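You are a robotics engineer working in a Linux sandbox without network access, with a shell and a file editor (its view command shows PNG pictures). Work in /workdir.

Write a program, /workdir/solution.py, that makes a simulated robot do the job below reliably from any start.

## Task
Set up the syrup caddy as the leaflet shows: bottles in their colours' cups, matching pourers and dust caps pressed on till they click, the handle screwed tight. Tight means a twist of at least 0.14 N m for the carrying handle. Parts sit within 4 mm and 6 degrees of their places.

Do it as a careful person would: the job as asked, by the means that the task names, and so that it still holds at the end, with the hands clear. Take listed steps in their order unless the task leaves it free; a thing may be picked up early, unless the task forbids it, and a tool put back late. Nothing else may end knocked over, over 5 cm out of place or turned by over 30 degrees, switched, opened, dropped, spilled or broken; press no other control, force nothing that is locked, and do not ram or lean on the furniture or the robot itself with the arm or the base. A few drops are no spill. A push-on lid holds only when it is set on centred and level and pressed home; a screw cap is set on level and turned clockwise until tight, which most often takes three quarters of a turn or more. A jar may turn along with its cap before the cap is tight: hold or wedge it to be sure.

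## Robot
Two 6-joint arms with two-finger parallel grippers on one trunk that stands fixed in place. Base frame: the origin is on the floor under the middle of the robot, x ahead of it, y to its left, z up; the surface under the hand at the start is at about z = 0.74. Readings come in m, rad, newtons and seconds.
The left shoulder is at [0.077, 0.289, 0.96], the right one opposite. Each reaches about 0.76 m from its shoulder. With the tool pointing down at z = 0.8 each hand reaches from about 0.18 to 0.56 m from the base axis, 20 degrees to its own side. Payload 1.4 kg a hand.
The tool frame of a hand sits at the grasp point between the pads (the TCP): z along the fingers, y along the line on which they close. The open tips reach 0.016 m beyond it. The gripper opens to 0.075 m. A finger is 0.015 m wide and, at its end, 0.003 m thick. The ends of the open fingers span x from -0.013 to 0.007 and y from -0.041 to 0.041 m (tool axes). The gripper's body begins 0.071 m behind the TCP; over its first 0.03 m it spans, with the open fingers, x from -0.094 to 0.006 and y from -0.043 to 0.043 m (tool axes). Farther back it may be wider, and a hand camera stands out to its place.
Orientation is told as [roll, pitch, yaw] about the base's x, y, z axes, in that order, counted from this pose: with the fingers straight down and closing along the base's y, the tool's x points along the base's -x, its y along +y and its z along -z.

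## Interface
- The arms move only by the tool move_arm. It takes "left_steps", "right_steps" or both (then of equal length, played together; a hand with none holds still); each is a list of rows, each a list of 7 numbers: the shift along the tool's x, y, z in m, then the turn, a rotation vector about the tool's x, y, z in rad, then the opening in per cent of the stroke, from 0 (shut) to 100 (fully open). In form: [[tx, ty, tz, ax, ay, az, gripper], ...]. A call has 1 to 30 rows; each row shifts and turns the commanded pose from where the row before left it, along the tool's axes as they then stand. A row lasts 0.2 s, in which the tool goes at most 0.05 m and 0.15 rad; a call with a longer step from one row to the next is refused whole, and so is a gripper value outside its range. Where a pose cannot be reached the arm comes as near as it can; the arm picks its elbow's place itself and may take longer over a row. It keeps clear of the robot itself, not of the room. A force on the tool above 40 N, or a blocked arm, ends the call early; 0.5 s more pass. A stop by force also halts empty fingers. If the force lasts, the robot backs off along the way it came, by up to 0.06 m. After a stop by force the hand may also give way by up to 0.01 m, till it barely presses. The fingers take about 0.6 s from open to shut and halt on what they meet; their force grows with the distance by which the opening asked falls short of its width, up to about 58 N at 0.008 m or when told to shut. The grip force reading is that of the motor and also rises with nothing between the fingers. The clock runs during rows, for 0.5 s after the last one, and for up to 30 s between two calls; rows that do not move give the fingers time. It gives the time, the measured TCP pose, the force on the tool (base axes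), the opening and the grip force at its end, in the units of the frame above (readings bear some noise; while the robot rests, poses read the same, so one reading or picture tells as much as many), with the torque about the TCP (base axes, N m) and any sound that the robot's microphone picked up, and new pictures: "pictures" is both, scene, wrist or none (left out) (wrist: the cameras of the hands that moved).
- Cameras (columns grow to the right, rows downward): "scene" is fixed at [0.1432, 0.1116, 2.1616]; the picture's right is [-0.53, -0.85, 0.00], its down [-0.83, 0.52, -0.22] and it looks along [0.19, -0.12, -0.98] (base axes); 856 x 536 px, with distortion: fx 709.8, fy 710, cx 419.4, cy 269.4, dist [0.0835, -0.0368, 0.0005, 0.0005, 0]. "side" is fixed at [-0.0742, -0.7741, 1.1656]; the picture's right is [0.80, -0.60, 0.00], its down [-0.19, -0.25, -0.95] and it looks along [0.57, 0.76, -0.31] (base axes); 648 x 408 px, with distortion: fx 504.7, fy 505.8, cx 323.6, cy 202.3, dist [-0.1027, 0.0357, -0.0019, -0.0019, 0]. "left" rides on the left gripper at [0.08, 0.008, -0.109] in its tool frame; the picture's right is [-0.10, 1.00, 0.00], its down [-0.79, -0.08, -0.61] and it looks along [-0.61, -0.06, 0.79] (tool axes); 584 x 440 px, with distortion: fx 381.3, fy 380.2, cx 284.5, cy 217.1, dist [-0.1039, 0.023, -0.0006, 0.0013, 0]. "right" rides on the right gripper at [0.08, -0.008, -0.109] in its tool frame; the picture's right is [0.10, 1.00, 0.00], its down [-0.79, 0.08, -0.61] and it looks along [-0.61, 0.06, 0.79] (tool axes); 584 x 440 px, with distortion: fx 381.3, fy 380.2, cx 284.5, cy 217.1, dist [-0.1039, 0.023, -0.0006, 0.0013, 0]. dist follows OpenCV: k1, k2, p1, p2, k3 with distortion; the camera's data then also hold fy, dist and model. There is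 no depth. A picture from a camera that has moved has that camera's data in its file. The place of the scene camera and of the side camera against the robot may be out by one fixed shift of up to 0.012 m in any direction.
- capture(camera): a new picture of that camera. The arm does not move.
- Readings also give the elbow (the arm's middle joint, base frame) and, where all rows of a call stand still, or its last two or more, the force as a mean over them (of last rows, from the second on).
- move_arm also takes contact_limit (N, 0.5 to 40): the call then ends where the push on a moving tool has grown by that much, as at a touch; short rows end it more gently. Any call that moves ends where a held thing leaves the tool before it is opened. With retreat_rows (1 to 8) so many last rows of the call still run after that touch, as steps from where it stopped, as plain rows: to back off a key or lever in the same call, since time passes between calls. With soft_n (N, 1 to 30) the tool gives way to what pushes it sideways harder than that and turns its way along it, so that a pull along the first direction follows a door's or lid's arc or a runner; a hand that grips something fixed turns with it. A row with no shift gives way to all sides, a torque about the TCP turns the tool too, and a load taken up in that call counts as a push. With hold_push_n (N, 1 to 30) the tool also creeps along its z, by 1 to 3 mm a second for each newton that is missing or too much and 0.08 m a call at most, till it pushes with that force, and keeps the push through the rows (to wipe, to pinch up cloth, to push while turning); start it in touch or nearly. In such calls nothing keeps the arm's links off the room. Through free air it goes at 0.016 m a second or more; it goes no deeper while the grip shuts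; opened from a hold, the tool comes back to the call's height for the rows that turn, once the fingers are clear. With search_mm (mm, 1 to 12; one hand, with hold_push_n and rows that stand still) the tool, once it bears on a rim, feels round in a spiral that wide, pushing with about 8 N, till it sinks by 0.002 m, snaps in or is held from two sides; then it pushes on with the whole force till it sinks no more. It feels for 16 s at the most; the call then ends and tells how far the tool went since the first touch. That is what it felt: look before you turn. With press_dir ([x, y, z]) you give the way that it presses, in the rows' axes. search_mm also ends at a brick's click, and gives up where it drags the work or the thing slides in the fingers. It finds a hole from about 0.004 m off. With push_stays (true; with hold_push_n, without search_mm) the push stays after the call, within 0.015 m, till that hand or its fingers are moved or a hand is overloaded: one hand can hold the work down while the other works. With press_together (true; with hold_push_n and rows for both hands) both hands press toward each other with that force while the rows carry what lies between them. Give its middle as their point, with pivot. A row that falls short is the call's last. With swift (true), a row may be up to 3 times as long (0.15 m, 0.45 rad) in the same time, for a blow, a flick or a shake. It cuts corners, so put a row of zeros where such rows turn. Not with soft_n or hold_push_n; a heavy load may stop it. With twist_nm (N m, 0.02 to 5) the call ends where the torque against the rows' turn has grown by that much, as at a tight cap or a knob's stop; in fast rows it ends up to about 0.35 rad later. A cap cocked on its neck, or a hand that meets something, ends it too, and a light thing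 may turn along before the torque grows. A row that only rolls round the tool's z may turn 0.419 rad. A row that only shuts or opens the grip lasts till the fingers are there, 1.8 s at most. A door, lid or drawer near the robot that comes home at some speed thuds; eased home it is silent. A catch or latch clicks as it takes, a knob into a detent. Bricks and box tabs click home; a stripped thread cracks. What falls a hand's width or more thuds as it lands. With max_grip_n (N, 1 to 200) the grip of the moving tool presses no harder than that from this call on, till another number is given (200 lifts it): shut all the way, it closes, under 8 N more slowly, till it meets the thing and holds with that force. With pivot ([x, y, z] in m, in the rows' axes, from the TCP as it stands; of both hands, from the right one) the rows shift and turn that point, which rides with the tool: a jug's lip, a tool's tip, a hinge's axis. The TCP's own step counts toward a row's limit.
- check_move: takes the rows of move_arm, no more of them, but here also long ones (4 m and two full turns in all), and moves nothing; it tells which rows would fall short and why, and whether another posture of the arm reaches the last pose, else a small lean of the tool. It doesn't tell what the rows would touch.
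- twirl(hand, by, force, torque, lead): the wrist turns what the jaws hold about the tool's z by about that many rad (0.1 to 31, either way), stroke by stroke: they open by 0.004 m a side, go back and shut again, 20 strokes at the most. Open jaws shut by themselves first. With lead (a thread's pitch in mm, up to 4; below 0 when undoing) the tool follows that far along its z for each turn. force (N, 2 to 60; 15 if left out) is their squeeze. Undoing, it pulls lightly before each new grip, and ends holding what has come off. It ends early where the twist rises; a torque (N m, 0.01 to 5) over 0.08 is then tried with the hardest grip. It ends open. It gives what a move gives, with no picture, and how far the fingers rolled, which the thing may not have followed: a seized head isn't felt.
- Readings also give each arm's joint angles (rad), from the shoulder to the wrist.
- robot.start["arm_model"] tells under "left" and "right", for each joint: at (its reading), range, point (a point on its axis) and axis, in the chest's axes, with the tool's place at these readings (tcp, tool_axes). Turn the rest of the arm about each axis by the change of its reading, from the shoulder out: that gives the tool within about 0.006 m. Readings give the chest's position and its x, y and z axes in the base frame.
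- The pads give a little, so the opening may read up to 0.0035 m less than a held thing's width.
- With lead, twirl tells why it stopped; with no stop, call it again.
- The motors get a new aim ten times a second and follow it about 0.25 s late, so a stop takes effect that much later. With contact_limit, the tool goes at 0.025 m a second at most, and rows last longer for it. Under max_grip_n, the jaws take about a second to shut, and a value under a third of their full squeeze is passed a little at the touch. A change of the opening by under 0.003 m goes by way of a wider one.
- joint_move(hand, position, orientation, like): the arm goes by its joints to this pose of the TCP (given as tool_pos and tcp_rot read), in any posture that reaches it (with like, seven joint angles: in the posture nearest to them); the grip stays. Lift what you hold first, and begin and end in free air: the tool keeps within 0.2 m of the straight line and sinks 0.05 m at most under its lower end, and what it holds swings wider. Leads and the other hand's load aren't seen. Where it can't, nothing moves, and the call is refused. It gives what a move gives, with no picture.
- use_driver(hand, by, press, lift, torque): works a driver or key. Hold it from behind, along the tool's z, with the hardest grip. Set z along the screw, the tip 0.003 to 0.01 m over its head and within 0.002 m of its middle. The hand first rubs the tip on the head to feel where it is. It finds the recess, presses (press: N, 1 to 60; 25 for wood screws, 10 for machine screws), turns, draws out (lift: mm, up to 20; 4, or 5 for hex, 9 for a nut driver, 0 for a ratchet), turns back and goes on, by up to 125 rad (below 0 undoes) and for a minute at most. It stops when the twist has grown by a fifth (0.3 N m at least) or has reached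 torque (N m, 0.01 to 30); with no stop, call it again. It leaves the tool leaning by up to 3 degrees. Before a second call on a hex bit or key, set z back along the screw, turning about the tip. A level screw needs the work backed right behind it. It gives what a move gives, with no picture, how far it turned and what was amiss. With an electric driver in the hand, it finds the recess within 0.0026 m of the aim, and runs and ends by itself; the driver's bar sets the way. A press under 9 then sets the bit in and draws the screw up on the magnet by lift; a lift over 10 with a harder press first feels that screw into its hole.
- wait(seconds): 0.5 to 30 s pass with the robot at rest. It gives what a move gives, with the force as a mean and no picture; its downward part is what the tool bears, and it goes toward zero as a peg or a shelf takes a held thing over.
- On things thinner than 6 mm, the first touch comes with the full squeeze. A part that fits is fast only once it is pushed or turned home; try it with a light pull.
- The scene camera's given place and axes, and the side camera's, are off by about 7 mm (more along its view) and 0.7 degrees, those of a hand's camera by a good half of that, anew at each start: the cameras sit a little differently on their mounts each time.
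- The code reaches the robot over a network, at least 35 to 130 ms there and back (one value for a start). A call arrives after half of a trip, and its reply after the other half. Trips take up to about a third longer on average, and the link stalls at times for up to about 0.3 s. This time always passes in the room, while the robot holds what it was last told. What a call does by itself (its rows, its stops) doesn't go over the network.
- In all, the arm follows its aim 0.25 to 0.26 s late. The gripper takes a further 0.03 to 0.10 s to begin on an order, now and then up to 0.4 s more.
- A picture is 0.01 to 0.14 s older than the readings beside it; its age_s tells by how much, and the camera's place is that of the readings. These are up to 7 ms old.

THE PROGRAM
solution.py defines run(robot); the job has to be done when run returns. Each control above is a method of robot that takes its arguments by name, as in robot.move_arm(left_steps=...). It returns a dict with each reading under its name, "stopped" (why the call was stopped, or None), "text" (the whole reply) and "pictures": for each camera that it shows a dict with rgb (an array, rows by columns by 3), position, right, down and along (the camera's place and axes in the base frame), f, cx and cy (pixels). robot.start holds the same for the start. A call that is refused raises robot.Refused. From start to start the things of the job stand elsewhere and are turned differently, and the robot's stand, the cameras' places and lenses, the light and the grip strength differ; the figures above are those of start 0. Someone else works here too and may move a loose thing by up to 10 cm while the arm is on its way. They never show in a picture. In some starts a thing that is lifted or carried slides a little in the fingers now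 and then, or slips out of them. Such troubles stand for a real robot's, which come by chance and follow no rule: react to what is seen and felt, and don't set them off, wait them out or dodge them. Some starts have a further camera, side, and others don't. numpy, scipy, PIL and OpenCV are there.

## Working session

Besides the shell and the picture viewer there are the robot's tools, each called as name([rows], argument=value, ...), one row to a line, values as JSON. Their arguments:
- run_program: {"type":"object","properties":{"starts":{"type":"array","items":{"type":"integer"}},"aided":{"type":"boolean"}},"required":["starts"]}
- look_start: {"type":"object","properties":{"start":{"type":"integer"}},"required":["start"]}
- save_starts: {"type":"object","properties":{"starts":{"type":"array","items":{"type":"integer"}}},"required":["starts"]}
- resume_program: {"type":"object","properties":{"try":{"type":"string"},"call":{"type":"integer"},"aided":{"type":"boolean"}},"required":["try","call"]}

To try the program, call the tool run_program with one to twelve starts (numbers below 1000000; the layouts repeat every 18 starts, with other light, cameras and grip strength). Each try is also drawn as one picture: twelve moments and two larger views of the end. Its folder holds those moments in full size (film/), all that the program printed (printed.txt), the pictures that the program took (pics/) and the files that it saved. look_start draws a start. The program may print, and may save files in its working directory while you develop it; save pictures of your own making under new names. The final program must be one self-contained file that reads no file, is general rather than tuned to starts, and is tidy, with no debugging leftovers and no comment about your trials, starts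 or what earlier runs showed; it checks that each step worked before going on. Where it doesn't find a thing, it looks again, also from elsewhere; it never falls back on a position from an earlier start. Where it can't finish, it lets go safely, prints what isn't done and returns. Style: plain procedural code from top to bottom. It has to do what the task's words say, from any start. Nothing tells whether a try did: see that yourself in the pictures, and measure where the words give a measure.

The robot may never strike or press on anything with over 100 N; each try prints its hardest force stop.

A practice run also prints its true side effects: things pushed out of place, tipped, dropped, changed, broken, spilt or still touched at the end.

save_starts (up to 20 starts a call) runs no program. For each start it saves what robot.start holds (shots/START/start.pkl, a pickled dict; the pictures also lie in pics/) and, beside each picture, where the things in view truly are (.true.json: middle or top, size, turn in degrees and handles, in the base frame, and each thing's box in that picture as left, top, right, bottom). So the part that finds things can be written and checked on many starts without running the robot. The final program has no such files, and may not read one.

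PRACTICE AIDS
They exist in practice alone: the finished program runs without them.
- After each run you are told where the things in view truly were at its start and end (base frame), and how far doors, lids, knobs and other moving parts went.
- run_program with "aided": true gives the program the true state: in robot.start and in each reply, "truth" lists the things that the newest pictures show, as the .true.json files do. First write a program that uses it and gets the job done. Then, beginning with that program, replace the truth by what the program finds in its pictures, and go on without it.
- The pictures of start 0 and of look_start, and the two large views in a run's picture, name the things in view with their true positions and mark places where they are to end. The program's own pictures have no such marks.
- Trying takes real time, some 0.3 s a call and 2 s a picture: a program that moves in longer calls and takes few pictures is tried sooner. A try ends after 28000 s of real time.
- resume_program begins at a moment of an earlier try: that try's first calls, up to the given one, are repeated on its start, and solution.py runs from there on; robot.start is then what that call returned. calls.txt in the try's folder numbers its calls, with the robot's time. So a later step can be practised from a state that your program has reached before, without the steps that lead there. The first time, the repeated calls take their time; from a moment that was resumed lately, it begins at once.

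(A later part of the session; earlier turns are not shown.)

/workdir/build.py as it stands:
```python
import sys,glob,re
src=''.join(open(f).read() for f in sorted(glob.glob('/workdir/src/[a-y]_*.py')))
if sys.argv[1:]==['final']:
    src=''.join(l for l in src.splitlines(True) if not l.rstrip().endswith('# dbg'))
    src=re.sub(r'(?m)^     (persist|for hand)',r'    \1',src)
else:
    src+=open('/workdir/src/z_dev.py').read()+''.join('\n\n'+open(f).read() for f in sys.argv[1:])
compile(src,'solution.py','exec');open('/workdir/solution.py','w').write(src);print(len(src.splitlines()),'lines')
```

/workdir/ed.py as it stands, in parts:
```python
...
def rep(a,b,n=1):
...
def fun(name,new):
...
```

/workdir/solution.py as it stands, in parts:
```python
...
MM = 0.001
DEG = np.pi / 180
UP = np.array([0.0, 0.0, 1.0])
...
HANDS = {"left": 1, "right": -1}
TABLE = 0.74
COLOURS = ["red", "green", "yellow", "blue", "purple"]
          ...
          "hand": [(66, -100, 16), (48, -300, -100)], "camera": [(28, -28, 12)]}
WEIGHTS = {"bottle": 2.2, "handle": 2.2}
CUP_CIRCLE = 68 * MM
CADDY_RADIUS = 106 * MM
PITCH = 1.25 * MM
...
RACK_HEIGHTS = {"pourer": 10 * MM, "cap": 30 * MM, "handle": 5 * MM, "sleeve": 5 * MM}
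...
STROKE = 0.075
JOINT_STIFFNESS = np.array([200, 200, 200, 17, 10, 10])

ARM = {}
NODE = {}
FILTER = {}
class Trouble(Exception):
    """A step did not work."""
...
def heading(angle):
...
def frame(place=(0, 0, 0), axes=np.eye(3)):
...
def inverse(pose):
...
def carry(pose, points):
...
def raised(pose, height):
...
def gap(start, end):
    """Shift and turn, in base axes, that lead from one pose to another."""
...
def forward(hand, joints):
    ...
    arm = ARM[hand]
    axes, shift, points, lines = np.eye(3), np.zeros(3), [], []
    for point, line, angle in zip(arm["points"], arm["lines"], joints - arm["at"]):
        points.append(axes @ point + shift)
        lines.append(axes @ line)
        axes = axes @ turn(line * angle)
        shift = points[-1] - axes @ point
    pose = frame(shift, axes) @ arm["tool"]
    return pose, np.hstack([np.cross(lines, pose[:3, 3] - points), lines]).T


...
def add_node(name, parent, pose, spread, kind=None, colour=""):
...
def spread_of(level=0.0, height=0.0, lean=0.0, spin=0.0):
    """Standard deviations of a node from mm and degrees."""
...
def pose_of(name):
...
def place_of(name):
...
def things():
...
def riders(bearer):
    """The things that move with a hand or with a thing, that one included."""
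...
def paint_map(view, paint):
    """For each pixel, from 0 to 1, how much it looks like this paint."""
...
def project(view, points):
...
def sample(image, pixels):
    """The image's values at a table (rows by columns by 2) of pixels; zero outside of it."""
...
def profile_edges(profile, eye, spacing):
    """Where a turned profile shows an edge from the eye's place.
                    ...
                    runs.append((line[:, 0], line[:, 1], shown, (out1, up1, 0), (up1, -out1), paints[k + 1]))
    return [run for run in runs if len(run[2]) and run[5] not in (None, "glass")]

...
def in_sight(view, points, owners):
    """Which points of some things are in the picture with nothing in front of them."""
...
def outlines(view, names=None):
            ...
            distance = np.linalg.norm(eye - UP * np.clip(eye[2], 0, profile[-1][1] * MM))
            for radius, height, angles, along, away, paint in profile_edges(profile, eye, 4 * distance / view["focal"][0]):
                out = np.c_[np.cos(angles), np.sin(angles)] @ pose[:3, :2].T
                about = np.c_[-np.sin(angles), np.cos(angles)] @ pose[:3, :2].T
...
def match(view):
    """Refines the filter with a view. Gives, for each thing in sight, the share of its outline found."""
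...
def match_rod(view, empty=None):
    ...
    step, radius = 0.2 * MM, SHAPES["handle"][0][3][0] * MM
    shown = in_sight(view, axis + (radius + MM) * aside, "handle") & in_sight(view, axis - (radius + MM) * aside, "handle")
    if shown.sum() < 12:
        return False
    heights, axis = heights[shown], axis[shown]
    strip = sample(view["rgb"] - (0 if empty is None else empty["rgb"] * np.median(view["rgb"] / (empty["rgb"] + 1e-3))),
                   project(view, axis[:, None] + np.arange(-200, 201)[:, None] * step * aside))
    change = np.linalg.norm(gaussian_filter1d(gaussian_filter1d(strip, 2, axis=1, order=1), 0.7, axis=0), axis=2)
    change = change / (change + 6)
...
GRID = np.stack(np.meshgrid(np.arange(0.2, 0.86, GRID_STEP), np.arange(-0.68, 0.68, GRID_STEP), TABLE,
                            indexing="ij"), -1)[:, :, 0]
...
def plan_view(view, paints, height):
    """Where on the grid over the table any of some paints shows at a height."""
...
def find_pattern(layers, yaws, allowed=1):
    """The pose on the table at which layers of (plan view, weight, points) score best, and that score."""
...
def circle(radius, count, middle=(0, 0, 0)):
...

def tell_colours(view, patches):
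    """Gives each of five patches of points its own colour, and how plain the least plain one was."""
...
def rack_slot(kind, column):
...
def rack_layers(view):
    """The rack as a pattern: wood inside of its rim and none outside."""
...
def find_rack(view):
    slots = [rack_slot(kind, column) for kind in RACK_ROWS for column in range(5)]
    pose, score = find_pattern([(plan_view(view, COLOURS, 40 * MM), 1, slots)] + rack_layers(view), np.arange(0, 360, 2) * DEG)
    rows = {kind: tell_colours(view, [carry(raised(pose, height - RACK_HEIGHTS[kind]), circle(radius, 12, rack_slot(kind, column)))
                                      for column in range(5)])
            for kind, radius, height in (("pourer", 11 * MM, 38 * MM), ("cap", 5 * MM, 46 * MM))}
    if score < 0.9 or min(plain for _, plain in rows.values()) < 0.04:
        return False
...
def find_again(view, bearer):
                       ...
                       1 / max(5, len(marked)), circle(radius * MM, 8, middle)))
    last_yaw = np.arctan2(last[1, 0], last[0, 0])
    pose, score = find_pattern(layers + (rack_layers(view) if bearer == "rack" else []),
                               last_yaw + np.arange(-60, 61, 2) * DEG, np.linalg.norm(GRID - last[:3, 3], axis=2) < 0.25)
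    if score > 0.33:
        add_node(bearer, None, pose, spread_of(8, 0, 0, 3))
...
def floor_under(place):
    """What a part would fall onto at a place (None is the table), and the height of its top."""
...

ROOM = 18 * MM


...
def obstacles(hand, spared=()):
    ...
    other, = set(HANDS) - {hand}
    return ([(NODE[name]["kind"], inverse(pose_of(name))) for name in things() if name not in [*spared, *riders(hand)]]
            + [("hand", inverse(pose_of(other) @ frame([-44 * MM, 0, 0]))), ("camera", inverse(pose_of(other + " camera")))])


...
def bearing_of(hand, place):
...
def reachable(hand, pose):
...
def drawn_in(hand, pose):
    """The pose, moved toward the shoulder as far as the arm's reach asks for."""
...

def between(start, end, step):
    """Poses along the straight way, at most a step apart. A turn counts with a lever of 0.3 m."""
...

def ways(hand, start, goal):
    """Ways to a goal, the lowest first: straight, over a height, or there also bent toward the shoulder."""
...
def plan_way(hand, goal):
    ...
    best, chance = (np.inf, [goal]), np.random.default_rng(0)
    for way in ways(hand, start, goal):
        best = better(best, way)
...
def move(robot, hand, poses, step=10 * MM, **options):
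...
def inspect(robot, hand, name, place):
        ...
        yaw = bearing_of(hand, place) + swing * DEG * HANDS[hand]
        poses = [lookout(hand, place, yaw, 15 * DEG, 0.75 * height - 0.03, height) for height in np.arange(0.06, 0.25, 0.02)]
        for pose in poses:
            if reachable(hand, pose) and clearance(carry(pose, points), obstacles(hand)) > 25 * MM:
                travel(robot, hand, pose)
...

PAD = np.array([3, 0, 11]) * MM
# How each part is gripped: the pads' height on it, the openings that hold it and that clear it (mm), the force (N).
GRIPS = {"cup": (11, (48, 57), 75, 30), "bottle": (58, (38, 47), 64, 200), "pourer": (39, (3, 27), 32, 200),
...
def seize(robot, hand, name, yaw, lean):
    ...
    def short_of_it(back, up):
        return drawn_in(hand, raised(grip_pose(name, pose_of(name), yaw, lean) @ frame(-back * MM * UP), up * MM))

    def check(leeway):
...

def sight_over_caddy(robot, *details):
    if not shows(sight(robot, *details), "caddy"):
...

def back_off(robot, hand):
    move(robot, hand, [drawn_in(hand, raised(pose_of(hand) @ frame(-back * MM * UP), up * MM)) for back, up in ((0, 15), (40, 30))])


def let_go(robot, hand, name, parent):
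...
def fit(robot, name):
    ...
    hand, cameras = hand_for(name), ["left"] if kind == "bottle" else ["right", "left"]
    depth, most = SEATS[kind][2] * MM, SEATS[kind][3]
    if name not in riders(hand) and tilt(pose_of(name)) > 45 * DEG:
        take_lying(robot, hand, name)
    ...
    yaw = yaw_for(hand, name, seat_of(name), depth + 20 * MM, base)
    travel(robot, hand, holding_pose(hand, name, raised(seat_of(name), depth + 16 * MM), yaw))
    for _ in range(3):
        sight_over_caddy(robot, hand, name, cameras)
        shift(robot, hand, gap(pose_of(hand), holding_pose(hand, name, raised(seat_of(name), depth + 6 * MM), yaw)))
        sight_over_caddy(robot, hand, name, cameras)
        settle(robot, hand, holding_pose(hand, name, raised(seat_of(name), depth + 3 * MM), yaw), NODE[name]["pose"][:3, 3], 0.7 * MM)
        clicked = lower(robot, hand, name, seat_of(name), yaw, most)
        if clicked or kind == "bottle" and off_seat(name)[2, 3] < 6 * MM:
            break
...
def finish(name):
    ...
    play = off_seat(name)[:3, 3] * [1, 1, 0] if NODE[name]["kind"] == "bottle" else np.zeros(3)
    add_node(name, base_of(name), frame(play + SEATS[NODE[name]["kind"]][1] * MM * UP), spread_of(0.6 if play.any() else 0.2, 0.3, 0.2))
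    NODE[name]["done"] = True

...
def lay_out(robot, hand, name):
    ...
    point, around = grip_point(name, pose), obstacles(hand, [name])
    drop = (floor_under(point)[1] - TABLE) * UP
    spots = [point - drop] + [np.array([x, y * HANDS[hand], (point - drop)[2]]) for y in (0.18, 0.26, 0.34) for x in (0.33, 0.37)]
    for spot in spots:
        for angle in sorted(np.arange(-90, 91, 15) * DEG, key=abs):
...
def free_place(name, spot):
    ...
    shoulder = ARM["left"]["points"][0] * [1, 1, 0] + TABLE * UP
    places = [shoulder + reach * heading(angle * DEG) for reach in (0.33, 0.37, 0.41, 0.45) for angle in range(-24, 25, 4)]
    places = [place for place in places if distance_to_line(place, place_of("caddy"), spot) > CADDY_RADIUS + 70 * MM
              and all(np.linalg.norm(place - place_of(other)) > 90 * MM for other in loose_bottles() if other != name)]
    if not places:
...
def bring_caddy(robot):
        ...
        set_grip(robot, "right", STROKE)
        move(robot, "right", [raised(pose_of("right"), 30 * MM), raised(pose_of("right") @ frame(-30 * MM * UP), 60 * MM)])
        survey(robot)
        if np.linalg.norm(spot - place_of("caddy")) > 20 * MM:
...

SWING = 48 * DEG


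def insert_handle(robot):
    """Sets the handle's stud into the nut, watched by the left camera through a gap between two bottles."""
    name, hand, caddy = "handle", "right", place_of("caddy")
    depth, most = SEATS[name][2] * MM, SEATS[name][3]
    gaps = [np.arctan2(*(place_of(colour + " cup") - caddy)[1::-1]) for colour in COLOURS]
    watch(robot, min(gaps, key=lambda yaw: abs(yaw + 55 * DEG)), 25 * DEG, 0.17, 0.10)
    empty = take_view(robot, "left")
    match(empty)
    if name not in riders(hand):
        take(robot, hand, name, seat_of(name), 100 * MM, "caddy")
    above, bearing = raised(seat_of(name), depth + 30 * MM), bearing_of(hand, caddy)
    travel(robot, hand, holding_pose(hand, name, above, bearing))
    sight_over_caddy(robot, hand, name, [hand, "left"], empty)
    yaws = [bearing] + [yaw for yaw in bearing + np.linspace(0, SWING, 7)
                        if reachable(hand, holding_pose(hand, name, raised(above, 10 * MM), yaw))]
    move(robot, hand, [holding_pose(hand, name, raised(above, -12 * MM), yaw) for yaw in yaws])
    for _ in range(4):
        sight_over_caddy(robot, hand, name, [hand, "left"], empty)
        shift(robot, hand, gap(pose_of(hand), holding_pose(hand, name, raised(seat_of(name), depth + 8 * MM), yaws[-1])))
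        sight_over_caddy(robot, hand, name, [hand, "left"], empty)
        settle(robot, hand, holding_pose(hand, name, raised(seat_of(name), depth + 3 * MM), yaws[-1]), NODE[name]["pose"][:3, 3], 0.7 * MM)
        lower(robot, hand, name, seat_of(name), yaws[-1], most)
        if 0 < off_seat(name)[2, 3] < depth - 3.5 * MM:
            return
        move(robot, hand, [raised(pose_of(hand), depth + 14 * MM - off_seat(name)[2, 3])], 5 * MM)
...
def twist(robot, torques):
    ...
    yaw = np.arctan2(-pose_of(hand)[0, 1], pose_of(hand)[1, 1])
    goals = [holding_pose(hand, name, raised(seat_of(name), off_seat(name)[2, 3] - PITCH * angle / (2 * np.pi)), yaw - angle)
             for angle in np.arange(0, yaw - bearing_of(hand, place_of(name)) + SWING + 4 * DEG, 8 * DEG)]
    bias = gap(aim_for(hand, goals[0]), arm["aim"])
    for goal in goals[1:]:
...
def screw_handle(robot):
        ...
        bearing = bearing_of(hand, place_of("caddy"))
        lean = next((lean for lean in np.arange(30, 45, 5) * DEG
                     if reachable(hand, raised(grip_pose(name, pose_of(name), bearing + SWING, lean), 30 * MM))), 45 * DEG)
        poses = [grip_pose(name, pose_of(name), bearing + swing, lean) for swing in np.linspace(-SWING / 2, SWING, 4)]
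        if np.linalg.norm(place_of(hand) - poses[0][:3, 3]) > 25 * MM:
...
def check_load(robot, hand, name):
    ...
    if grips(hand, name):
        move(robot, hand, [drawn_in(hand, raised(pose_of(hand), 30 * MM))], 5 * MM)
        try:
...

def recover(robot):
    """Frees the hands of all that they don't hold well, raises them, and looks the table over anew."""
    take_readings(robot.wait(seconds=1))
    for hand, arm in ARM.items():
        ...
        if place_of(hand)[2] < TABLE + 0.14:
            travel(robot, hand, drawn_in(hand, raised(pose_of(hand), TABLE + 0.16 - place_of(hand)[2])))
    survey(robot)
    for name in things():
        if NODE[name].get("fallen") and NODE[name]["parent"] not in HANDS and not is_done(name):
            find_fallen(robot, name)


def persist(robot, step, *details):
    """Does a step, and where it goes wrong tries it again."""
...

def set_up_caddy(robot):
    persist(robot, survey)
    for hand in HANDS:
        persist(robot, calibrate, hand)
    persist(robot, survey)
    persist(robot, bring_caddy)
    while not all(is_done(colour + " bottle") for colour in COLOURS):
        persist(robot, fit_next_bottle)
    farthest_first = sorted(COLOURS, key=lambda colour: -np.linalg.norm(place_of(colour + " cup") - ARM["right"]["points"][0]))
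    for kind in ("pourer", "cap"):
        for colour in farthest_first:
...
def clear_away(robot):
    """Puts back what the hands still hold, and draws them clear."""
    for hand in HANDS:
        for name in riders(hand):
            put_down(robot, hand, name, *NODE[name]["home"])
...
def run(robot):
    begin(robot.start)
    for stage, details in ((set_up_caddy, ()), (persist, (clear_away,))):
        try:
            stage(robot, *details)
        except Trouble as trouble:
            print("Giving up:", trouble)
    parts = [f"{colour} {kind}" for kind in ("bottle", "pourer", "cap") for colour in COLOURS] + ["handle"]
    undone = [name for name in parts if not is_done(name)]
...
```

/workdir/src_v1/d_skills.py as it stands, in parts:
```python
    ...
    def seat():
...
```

```bash
cd /workdir && cp -r src src_v5 && python3 - <<'E'
from ed import *
rep('''            for radius, height, angles, along, away, paint in profile_edges(profile, eye, 4 * distance / view["focal"][0]):
''','''            spacing = 4 * distance / view["focal"][0]
            for radius, height, angles, along, away, paint in profile_edges(profile, eye, spacing):
''')
rep('''    shown = in_sight(view, axis + (radius + MM) * aside, "handle") & in_sight(view, axis - (radius + MM) * aside, "handle")
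''','''    shown = np.all([in_sight(view, axis + side * (radius + MM) * aside, "handle") for side in (-1, 1)], 0)
''')
rep('''    strip = sample(view["rgb"] - (0 if empty is None else empty["rgb"] * np.median(view["rgb"] / (empty["rgb"] + 1e-3))),
                   project(view, axis[:, None] + np.arange(-200, 201)[:, None] * step * aside))
''','''    behind = 0 if empty is None else empty["rgb"] * np.median(view["rgb"] / (empty["rgb"] + 1e-3))
    strip = sample(view["rgb"] - behind, project(view, axis[:, None] + np.arange(-200, 201)[:, None] * step * aside))
''')
fun('tell_colours','''
def tell_colours(view, rings):
    """Gives each of five rings of points its own colour, and how plain the least plain one was."""
    pixels = project(view, np.array(rings))
    scores = np.array([sample(paint_map(view, colour), pixels).mean(1) for colour in COLOURS]).T
    places, colours = linear_sum_assignment(-scores)
    return [COLOURS[k] for k in colours], scores[places, colours].min()
''')
rep('''    pose, score = find_pattern([(plan_view(view, COLOURS, 40 * MM), 1, slots)] + rack_layers(view), np.arange(0, 360, 2) * DEG)
    rows = {kind: tell_colours(view, [carry(raised(pose, height - RACK_HEIGHTS[kind]), circle(radius, 12, rack_slot(kind, column)))
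                                      for column in range(5)])
            for kind, radius, height in (("pourer", 11 * MM, 38 * MM), ("cap", 5 * MM, 46 * MM))}
''','''    layers = [(plan_view(view, COLOURS, 40 * MM), 1, slots)] + rack_layers(view)
    pose, score = find_pattern(layers, np.arange(0, 360, 2) * DEG)
    rows = {}
    for kind, radius, height in (("pourer", 11 * MM, 38 * MM), ("cap", 5 * MM, 46 * MM)):
        rings = [circle(radius, 12, rack_slot(kind, column)) for column in range(5)]
        rows[kind] = tell_colours(view, carry(raised(pose, height - RACK_HEIGHTS[kind]), rings))
''')
rep('''    last_yaw = np.arctan2(last[1, 0], last[0, 0])
    pose, score = find_pattern(layers + (rack_layers(view) if bearer == "rack" else []),
                               last_yaw + np.arange(-60, 61, 2) * DEG, np.linalg.norm(GRID - last[:3, 3], axis=2) < 0.25)
''','''    if bearer == "rack":
        layers += rack_layers(view)
    yaws = np.arctan2(last[1, 0], last[0, 0]) + np.arange(-60, 61, 2) * DEG
    pose, score = find_pattern(layers, yaws, np.linalg.norm(GRID - last[:3, 3], axis=2) < 0.25)
''')
rep('''    return ([(NODE[name]["kind"], inverse(pose_of(name))) for name in things() if name not in [*spared, *riders(hand)]]
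            + [("hand", inverse(pose_of(other) @ frame([-44 * MM, 0, 0]))), ("camera", inverse(pose_of(other + " camera")))])
''','''    around = [(NODE[name]["kind"], pose_of(name)) for name in things() if name not in [*spared, *riders(hand)]]
    around += [("hand", pose_of(other) @ frame([-44 * MM, 0, 0])), ("camera", pose_of(other + " camera"))]
    return [(kind, inverse(pose)) for kind, pose in around]
''')
rep('''        poses = [lookout(hand, place, yaw, 15 * DEG, 0.75 * height - 0.03, height) for height in np.arange(0.06, 0.25, 0.02)]
        for pose in poses:
''','''        for height in np.arange(0.06, 0.25, 0.02):
            pose = lookout(hand, place, yaw, 15 * DEG, 0.75 * height - 0.03, height)
''')
fun('back_off','''
def back_off(robot, hand):
    move(robot, hand, [short_of(hand, pose_of(hand), *stop) for stop in ((0, 15), (40, 30))])
''')
rep('''def between(start, end, step):''','''def short_of(hand, pose, back, up):
    """A pose within reach that lies so many mm back along the fingers and up from another."""
    return drawn_in(hand, raised(pose @ frame(-back * MM * UP), up * MM))


def between(start, end, step):''')
rep('''        return drawn_in(hand, raised(grip_pose(name, pose_of(name), yaw, lean) @ frame(-back * MM * UP), up * MM))
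''','''        return short_of(hand, grip_pose(name, pose_of(name), yaw, lean), back, up)
''')
rep('[drawn_in(hand, raised(pose_of(hand), 30 * MM))]','[short_of(hand, pose_of(hand), 0, 30)]',2)
rep('''        move(robot, "right", [raised(pose_of("right"), 30 * MM), raised(pose_of("right") @ frame(-30 * MM * UP), 60 * MM)])
''','''        move(robot, "right", [short_of("right", pose_of("right"), *stop) for stop in ((0, 30), (30, 60))])
''')
fun('sight_over_caddy','''
def sight_over_caddy(robot, hand, name, cameras, empty=None):
    if not shows(sight(robot, hand, name, cameras, empty), "caddy"):
        raise Trouble("the caddy is not where it was")
''')
rep('''def back_off(robot, hand):''','''def over_seat(hand, name, height, yaw):
    """The tool's pose that holds a part at some height above where it first meets its seat."""
    return holding_pose(hand, name, raised(seat_of(name), SEATS[NODE[name]["kind"]][2] * MM + height), yaw)


def set_in(robot, hand, name, yaw, cameras, empty=None):
    """Lines the held part up over its seat by sight and lowers it. Tells whether it clicked."""
    sight_over_caddy(robot, hand, name, cameras, empty)
    shift(robot, hand, gap(pose_of(hand), over_seat(hand, name, (8 if name == "handle" else 6) * MM, yaw)))
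    sight_over_caddy(robot, hand, name, cameras, empty)
    settle(robot, hand, over_seat(hand, name, 3 * MM, yaw), NODE[name]["pose"][:3, 3], 0.7 * MM)
    return lower(robot, hand, name, seat_of(name), yaw, SEATS[NODE[name]["kind"]][3])


def back_off(robot, hand):''')
rep('''    depth, most = SEATS[kind][2] * MM, SEATS[kind][3]
''','''    depth = SEATS[kind][2] * MM
''')
rep('''    travel(robot, hand, holding_pose(hand, name, raised(seat_of(name), depth + 16 * MM), yaw))
    for _ in range(3):
        sight_over_caddy(robot, hand, name, cameras)
        shift(robot, hand, gap(pose_of(hand), holding_pose(hand, name, raised(seat_of(name), depth + 6 * MM), yaw)))
        sight_over_caddy(robot, hand, name, cameras)
        settle(robot, hand, holding_pose(hand, name, raised(seat_of(name), depth + 3 * MM), yaw), NODE[name]["pose"][:3, 3], 0.7 * MM)
        clicked = lower(robot, hand, name, seat_of(name), yaw, most)
''','''    travel(robot, hand, over_seat(hand, name, 16 * MM, yaw))
    for _ in range(3):
        clicked = set_in(robot, hand, name, yaw, cameras)
''')
rep('''    add_node(name, base_of(name), frame(play + SEATS[NODE[name]["kind"]][1] * MM * UP), spread_of(0.6 if play.any() else 0.2, 0.3, 0.2))
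''','''    pose = frame(play + SEATS[NODE[name]["kind"]][1] * MM * UP)
    add_node(name, base_of(name), pose, spread_of(0.6 if play.any() else 0.2, 0.3, 0.2))
''')
rep('''    drop = (floor_under(point)[1] - TABLE) * UP
    spots = [point - drop] + [np.array([x, y * HANDS[hand], (point - drop)[2]]) for y in (0.18, 0.26, 0.34) for x in (0.33, 0.37)]
''','''    spots = [point - (floor_under(point)[1] - TABLE) * UP]
    spots += [np.array([x, y * HANDS[hand], spots[0][2]]) for y in (0.18, 0.26, 0.34) for x in (0.33, 0.37)]
''')
rep('''    places = [shoulder + reach * heading(angle * DEG) for reach in (0.33, 0.37, 0.41, 0.45) for angle in range(-24, 25, 4)]
''','''    places = [shoulder + reach * heading(angle * DEG)
              for reach in (0.33, 0.37, 0.41, 0.45) for angle in range(-24, 25, 4)]
''')
fun('insert_handle','''
def insert_handle(robot):
    """Sets the handle's stud into the nut, watched by the left camera through a gap between two bottles."""
    name, hand, caddy = "handle", "right", place_of("caddy")
    depth, bearing = SEATS[name][2] * MM, bearing_of(hand, caddy)
    gaps = [np.arctan2(*(place_of(colour + " cup") - caddy)[1::-1]) for colour in COLOURS]
    watch(robot, min(gaps, key=lambda yaw: abs(yaw + 55 * DEG)), 25 * DEG, 0.17, 0.10)
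    empty = take_view(robot, "left")
    match(empty)
    if name not in riders(hand):
        take(robot, hand, name, seat_of(name), 100 * MM, "caddy")
    travel(robot, hand, over_seat(hand, name, 30 * MM, bearing))
    sight_over_caddy(robot, hand, name, [hand, "left"], empty)
    yaws = [bearing] + [yaw for yaw in bearing + np.linspace(0, SWING, 7)
                        if reachable(hand, over_seat(hand, name, 40 * MM, yaw))]
    move(robot, hand, [over_seat(hand, name, 18 * MM, yaw) for yaw in yaws])
    for _ in range(4):
        set_in(robot, hand, name, yaws[-1], [hand, "left"], empty)
        note("RESULT stud", (off_seat(name)[:3, 3] * 1e3).round(1))  # dbg
        if 0 < off_seat(name)[2, 3] < depth - 3.5 * MM:
            return
        move(robot, hand, [raised(pose_of(hand), depth + 14 * MM - off_seat(name)[2, 3])], 5 * MM)
    raise Trouble("the handle's stud won't go into the nut")
''')
rep('''SWING = 48 * DEG
''','''# How far a stroke swings the hand to either side of the arm's direction.
SWING = 48 * DEG
''')
rep('''    goals = [holding_pose(hand, name, raised(seat_of(name), off_seat(name)[2, 3] - PITCH * angle / (2 * np.pi)), yaw - angle)
             for angle in np.arange(0, yaw - bearing_of(hand, place_of(name)) + SWING + 4 * DEG, 8 * DEG)]
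''','''    upright = raised(seat_of(name), off_seat(name)[2, 3])
    goals = [holding_pose(hand, name, raised(upright, -PITCH * angle / (2 * np.pi)), yaw - angle)
             for angle in np.arange(0, yaw - bearing_of(hand, place_of(name)) + SWING + 4 * DEG, 8 * DEG)]
''')
rep('''        lean = next((lean for lean in np.arange(30, 45, 5) * DEG
                     if reachable(hand, raised(grip_pose(name, pose_of(name), bearing + SWING, lean), 30 * MM))), 45 * DEG)
''','''        for lean in np.arange(30, 46, 5) * DEG:
            if reachable(hand, raised(grip_pose(name, pose_of(name), bearing + SWING, lean), 30 * MM)):
                break
''')
rep('''    farthest_first = sorted(COLOURS, key=lambda colour: -np.linalg.norm(place_of(colour + " cup") - ARM["right"]["points"][0]))
''','''    shoulder = ARM["right"]["points"][0]
    farthest_first = sorted(COLOURS, key=lambda colour: -np.linalg.norm(place_of(colour + " cup") - shoulder))
''')
rep('''def recover(robot):
    """Frees the hands of all that they don't hold well, raises them, and looks the table over anew."""
''','''def free_hands(robot):
    """Frees the hands of all that they don't hold well, and raises them."""
''')
rep('''place_of(hand)[2])))
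    survey(robot)
''','''place_of(hand)[2])))


def recover(robot):
    """Frees the hands and looks the table over anew."""
    free_hands(robot)
    survey(robot)
''')
rep('''    """Puts back what the hands still hold, and draws them clear."""
''','''    """Puts back what the hands still hold, and draws them clear."""
    free_hands(robot)
''')
rep('''    for stage, details in ((set_up_caddy, ()), (persist, (clear_away,))):
        try:
            stage(robot, *details)
        except Trouble as trouble:
            print("Giving up:", trouble)
''','''    try:
        set_up_caddy(robot)
    except Trouble as trouble:
        print("Giving up:", trouble)
    try:
        persist(robot, clear_away)
    except Trouble:
        print("The hands are not drawn clear.")
''')
rep('''ROOM = 18 * MM
''','''# The room wanted around a moving hand and its load.
ROOM = 18 * MM
''')
rep('''PAD = np.array([3, 0, 11]) * MM
''','''# The point between the pads at which parts are held, in tool axes.
PAD = np.array([3, 0, 11]) * MM
''')
rep('''WEIGHTS = {"bottle": 2.2, "handle": 2.2}
''','''# The weights (N) of the parts that are heavy enough to sag an arm.
WEIGHTS = {"bottle": 2.2, "handle": 2.2}
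''')
rep('''JOINT_STIFFNESS = np.array([200, 200, 200, 17, 10, 10])
''','''JOINT_STIFFNESS = np.array([200, 200, 200, 17, 10, 10])  # N m per rad
''')
rep('''ARM = {}
NODE''','''# What is known so far: the arms by hand, the filter's nodes by name, and its covariance.
ARM = {}
NODE''')
s=open('build.py').read()
s=s.replace("    src=re.sub(r'(?m)^     (persist|for hand)',r'    \\1',src)\n","    src=re.sub(r'(?m)^     (persist|for hand)',r'    \\1',src)\n    src=re.sub(r'\\n{4,}','\\n\\n\\n',src)\n")
open('build.py','w').write(s)
E
python3 build.py final && awk 'length>120{print FNR": "length": "$0}' solution.py
cat > lint.py <<'E'
import ast,builtins,symtable,re
src=open('/workdir/solution.py').read();top=symtable.symtable(src,'s','exec');G={s.get_name() for s in top.get_symbols() if s.is_assigned() or s.is_imported()}
def walk(t):
    for s in t.get_symbols():
        if s.is_global() and s.get_name() not in G and not hasattr(builtins,s.get_name()): print('undefined',t.get_name(),s.get_name())
    for c in t.get_children(): walk(c)
walk(top)
tree=ast.parse(src);used={n.id for n in ast.walk(tree) if isinstance(n,ast.Name) and isinstance(n.ctx,ast.Load)}
print('unused globals',G-used)
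for f in tree.body:
    if isinstance(f,ast.FunctionDef):
        st={n.id for n in ast.walk(f) if isinstance(n,ast.Name) and isinstance(n.ctx,ast.Store)}|{a.arg for a in f.args.args};ld={n.id for n in ast.walk(f) if isinstance(n,ast.Name) and isinstance(n.ctx,ast.Load)}
        if st-ld-{'_'}: print('unused',f.name,st-ld-{'_'})
        if st&G: print('shadow',f.name,st&G)
E
python3 lint.py; tail -75 solution.py
```

```text
1799 lines
unused globals set()
shadow forward {'shift'}
shadow loosen {'ways'}
shadow profile_edges {'run'}
shadow lay_on {'ways'}
        NODE[name]["fallen"] = True


def free_hands(robot):
    """Frees the hands of all that they don't hold well, and raises them."""
    take_readings(robot.wait(seconds=1))
    for hand, arm in ARM.items():
        for name in riders(hand):
            check_load(robot, hand, name)
        if arm["grip"] == 0 and not riders(hand):
            set_grip(robot, hand, min(STROKE, arm["opening"] + 35 * MM))
            move(robot, hand, [short_of(hand, pose_of(hand), 0, 30)], 5 * MM)
        if place_of(hand)[2] < TABLE + 0.14:
            travel(robot, hand, drawn_in(hand, raised(pose_of(hand), TABLE + 0.16 - place_of(hand)[2])))


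def recover(robot):
    """Frees the hands and looks the table over anew."""
    free_hands(robot)
    survey(robot)
    for name in things():
        if NODE[name].get("fallen") and NODE[name]["parent"] not in HANDS and not is_done(name):
            find_fallen(robot, name)


def persist(robot, step, *details):
    """Does a step, and where it goes wrong tries it again."""
    for attempt in range(5):
        try:
            if attempt:
                recover(robot)
            return step(robot, *details)
        except (Trouble, robot.Refused) as trouble:
            print("Setback:", trouble)
    raise Trouble("too many setbacks")


def set_up_caddy(robot):
    persist(robot, survey)
    for hand in HANDS:
        persist(robot, calibrate, hand)
    persist(robot, survey)
    persist(robot, bring_caddy)
    while not all(is_done(colour + " bottle") for colour in COLOURS):
        persist(robot, fit_next_bottle)
    shoulder = ARM["right"]["points"][0]
    farthest_first = sorted(COLOURS, key=lambda colour: -np.linalg.norm(place_of(colour + " cup") - shoulder))
    for kind in ("pourer", "cap"):
        for colour in farthest_first:
            persist(robot, fit, f"{colour} {kind}")
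    persist(robot, screw_handle)


def clear_away(robot):
    """Puts back what the hands still hold, and draws them clear."""
    free_hands(robot)
    for hand in HANDS:
        for name in riders(hand):
            put_down(robot, hand, name, *NODE[name]["home"])
        park(robot, hand)


def run(robot):
    begin(robot.start)
    try:
        set_up_caddy(robot)
    except Trouble as trouble:
        print("Giving up:", trouble)
    try:
        persist(robot, clear_away)
    except Trouble:
        print("The hands are not drawn clear.")
    parts = [f"{colour} {kind}" for kind in ("bottle", "pourer", "cap") for colour in COLOURS] + ["handle"]
    undone = [name for name in parts if not is_done(name)]
    print("Not fitted: " + ", ".join(undone) if undone else "The caddy is set up.")
```

```bash
cd /workdir && python3 - <<'E'
from ed import *
rep('def ways(hand, start, goal):','def plain_ways(hand, start, goal):')
rep('for way in ways(hand, start, goal):','for way in plain_ways(hand, start, goal):')
rep('''    axes, shift, points, lines = np.eye(3), np.zeros(3), [], []''','''    axes, origin, points, lines = np.eye(3), np.zeros(3), [], []''')
rep('points.append(axes @ point + shift)','points.append(axes @ point + origin)')
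rep('        shift = points[-1] - axes @ point\n    pose = frame(shift, axes)','        origin = points[-1] - axes @ point\n    pose = frame(origin, axes)')
rep('return [run for run in runs if len(run[2]) and run[5] not in (None, "glass")]','return [edge for edge in runs if len(edge[2]) and edge[5] not in (None, "glass")]')
E
python3 build.py final && python3 lint.py && grep -n "#" solution.py | grep -v "\-----" | cut -c1-150; cp solution.py final_v1.py
```

```text
1799 lines
unused globals {'run'}
21:# Paints that are told by colour: lowest and highest hue (degrees) and least saturation.
28:# Profiles in mm: radius, height and the paint up to the next point. "own" is the part's colour,
29:# "plain" shows by its contrast alone, and "glass" only hides what is behind it.
48:# The room that each part takes up, as cylinders in mm: radius, foot and top.
54:# The weights (N) of the parts that are heavy enough to sag an arm.
64:# A finger's sections in mm, tool axes: z, least x and thickness. Its back lies at x = 7.
68:JOINT_STIFFNESS = np.array([200, 200, 200, 17, 10, 10])  # N m per rad
70:# What is known so far: the arms by hand, the filter's nodes by name, and its covariance.
175:# A node is a pose relative to its parent, with six error terms: shift and turn in its own axes.
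319:        # The joints' offsets turn the tool by degrees but shift it by millimetres only.
493:            continue  # From that far its bands run together.
698:# What shows of a part from above: its paint, and a ring's radius and height in mm.
824:# The middle of each part's colour along its axis, and how high that axis is when the part lies, in mm.
899:# The room wanted around a moving hand and its load.
1188:# The point between the pads at which parts are held, in tool axes.
1190:# How each part is gripped: the pads' height on it, the openings that hold it and that clear it (mm), the force (N).
1303:    # A part that is missed twice in a row counts as fallen, so that it is searched for.
1336:# Each part's seat: what it sits on, its height there and how far above that they first meet (mm), the push (N).
1613:# How far a stroke swings the hand to either side of the arm's direction.
```

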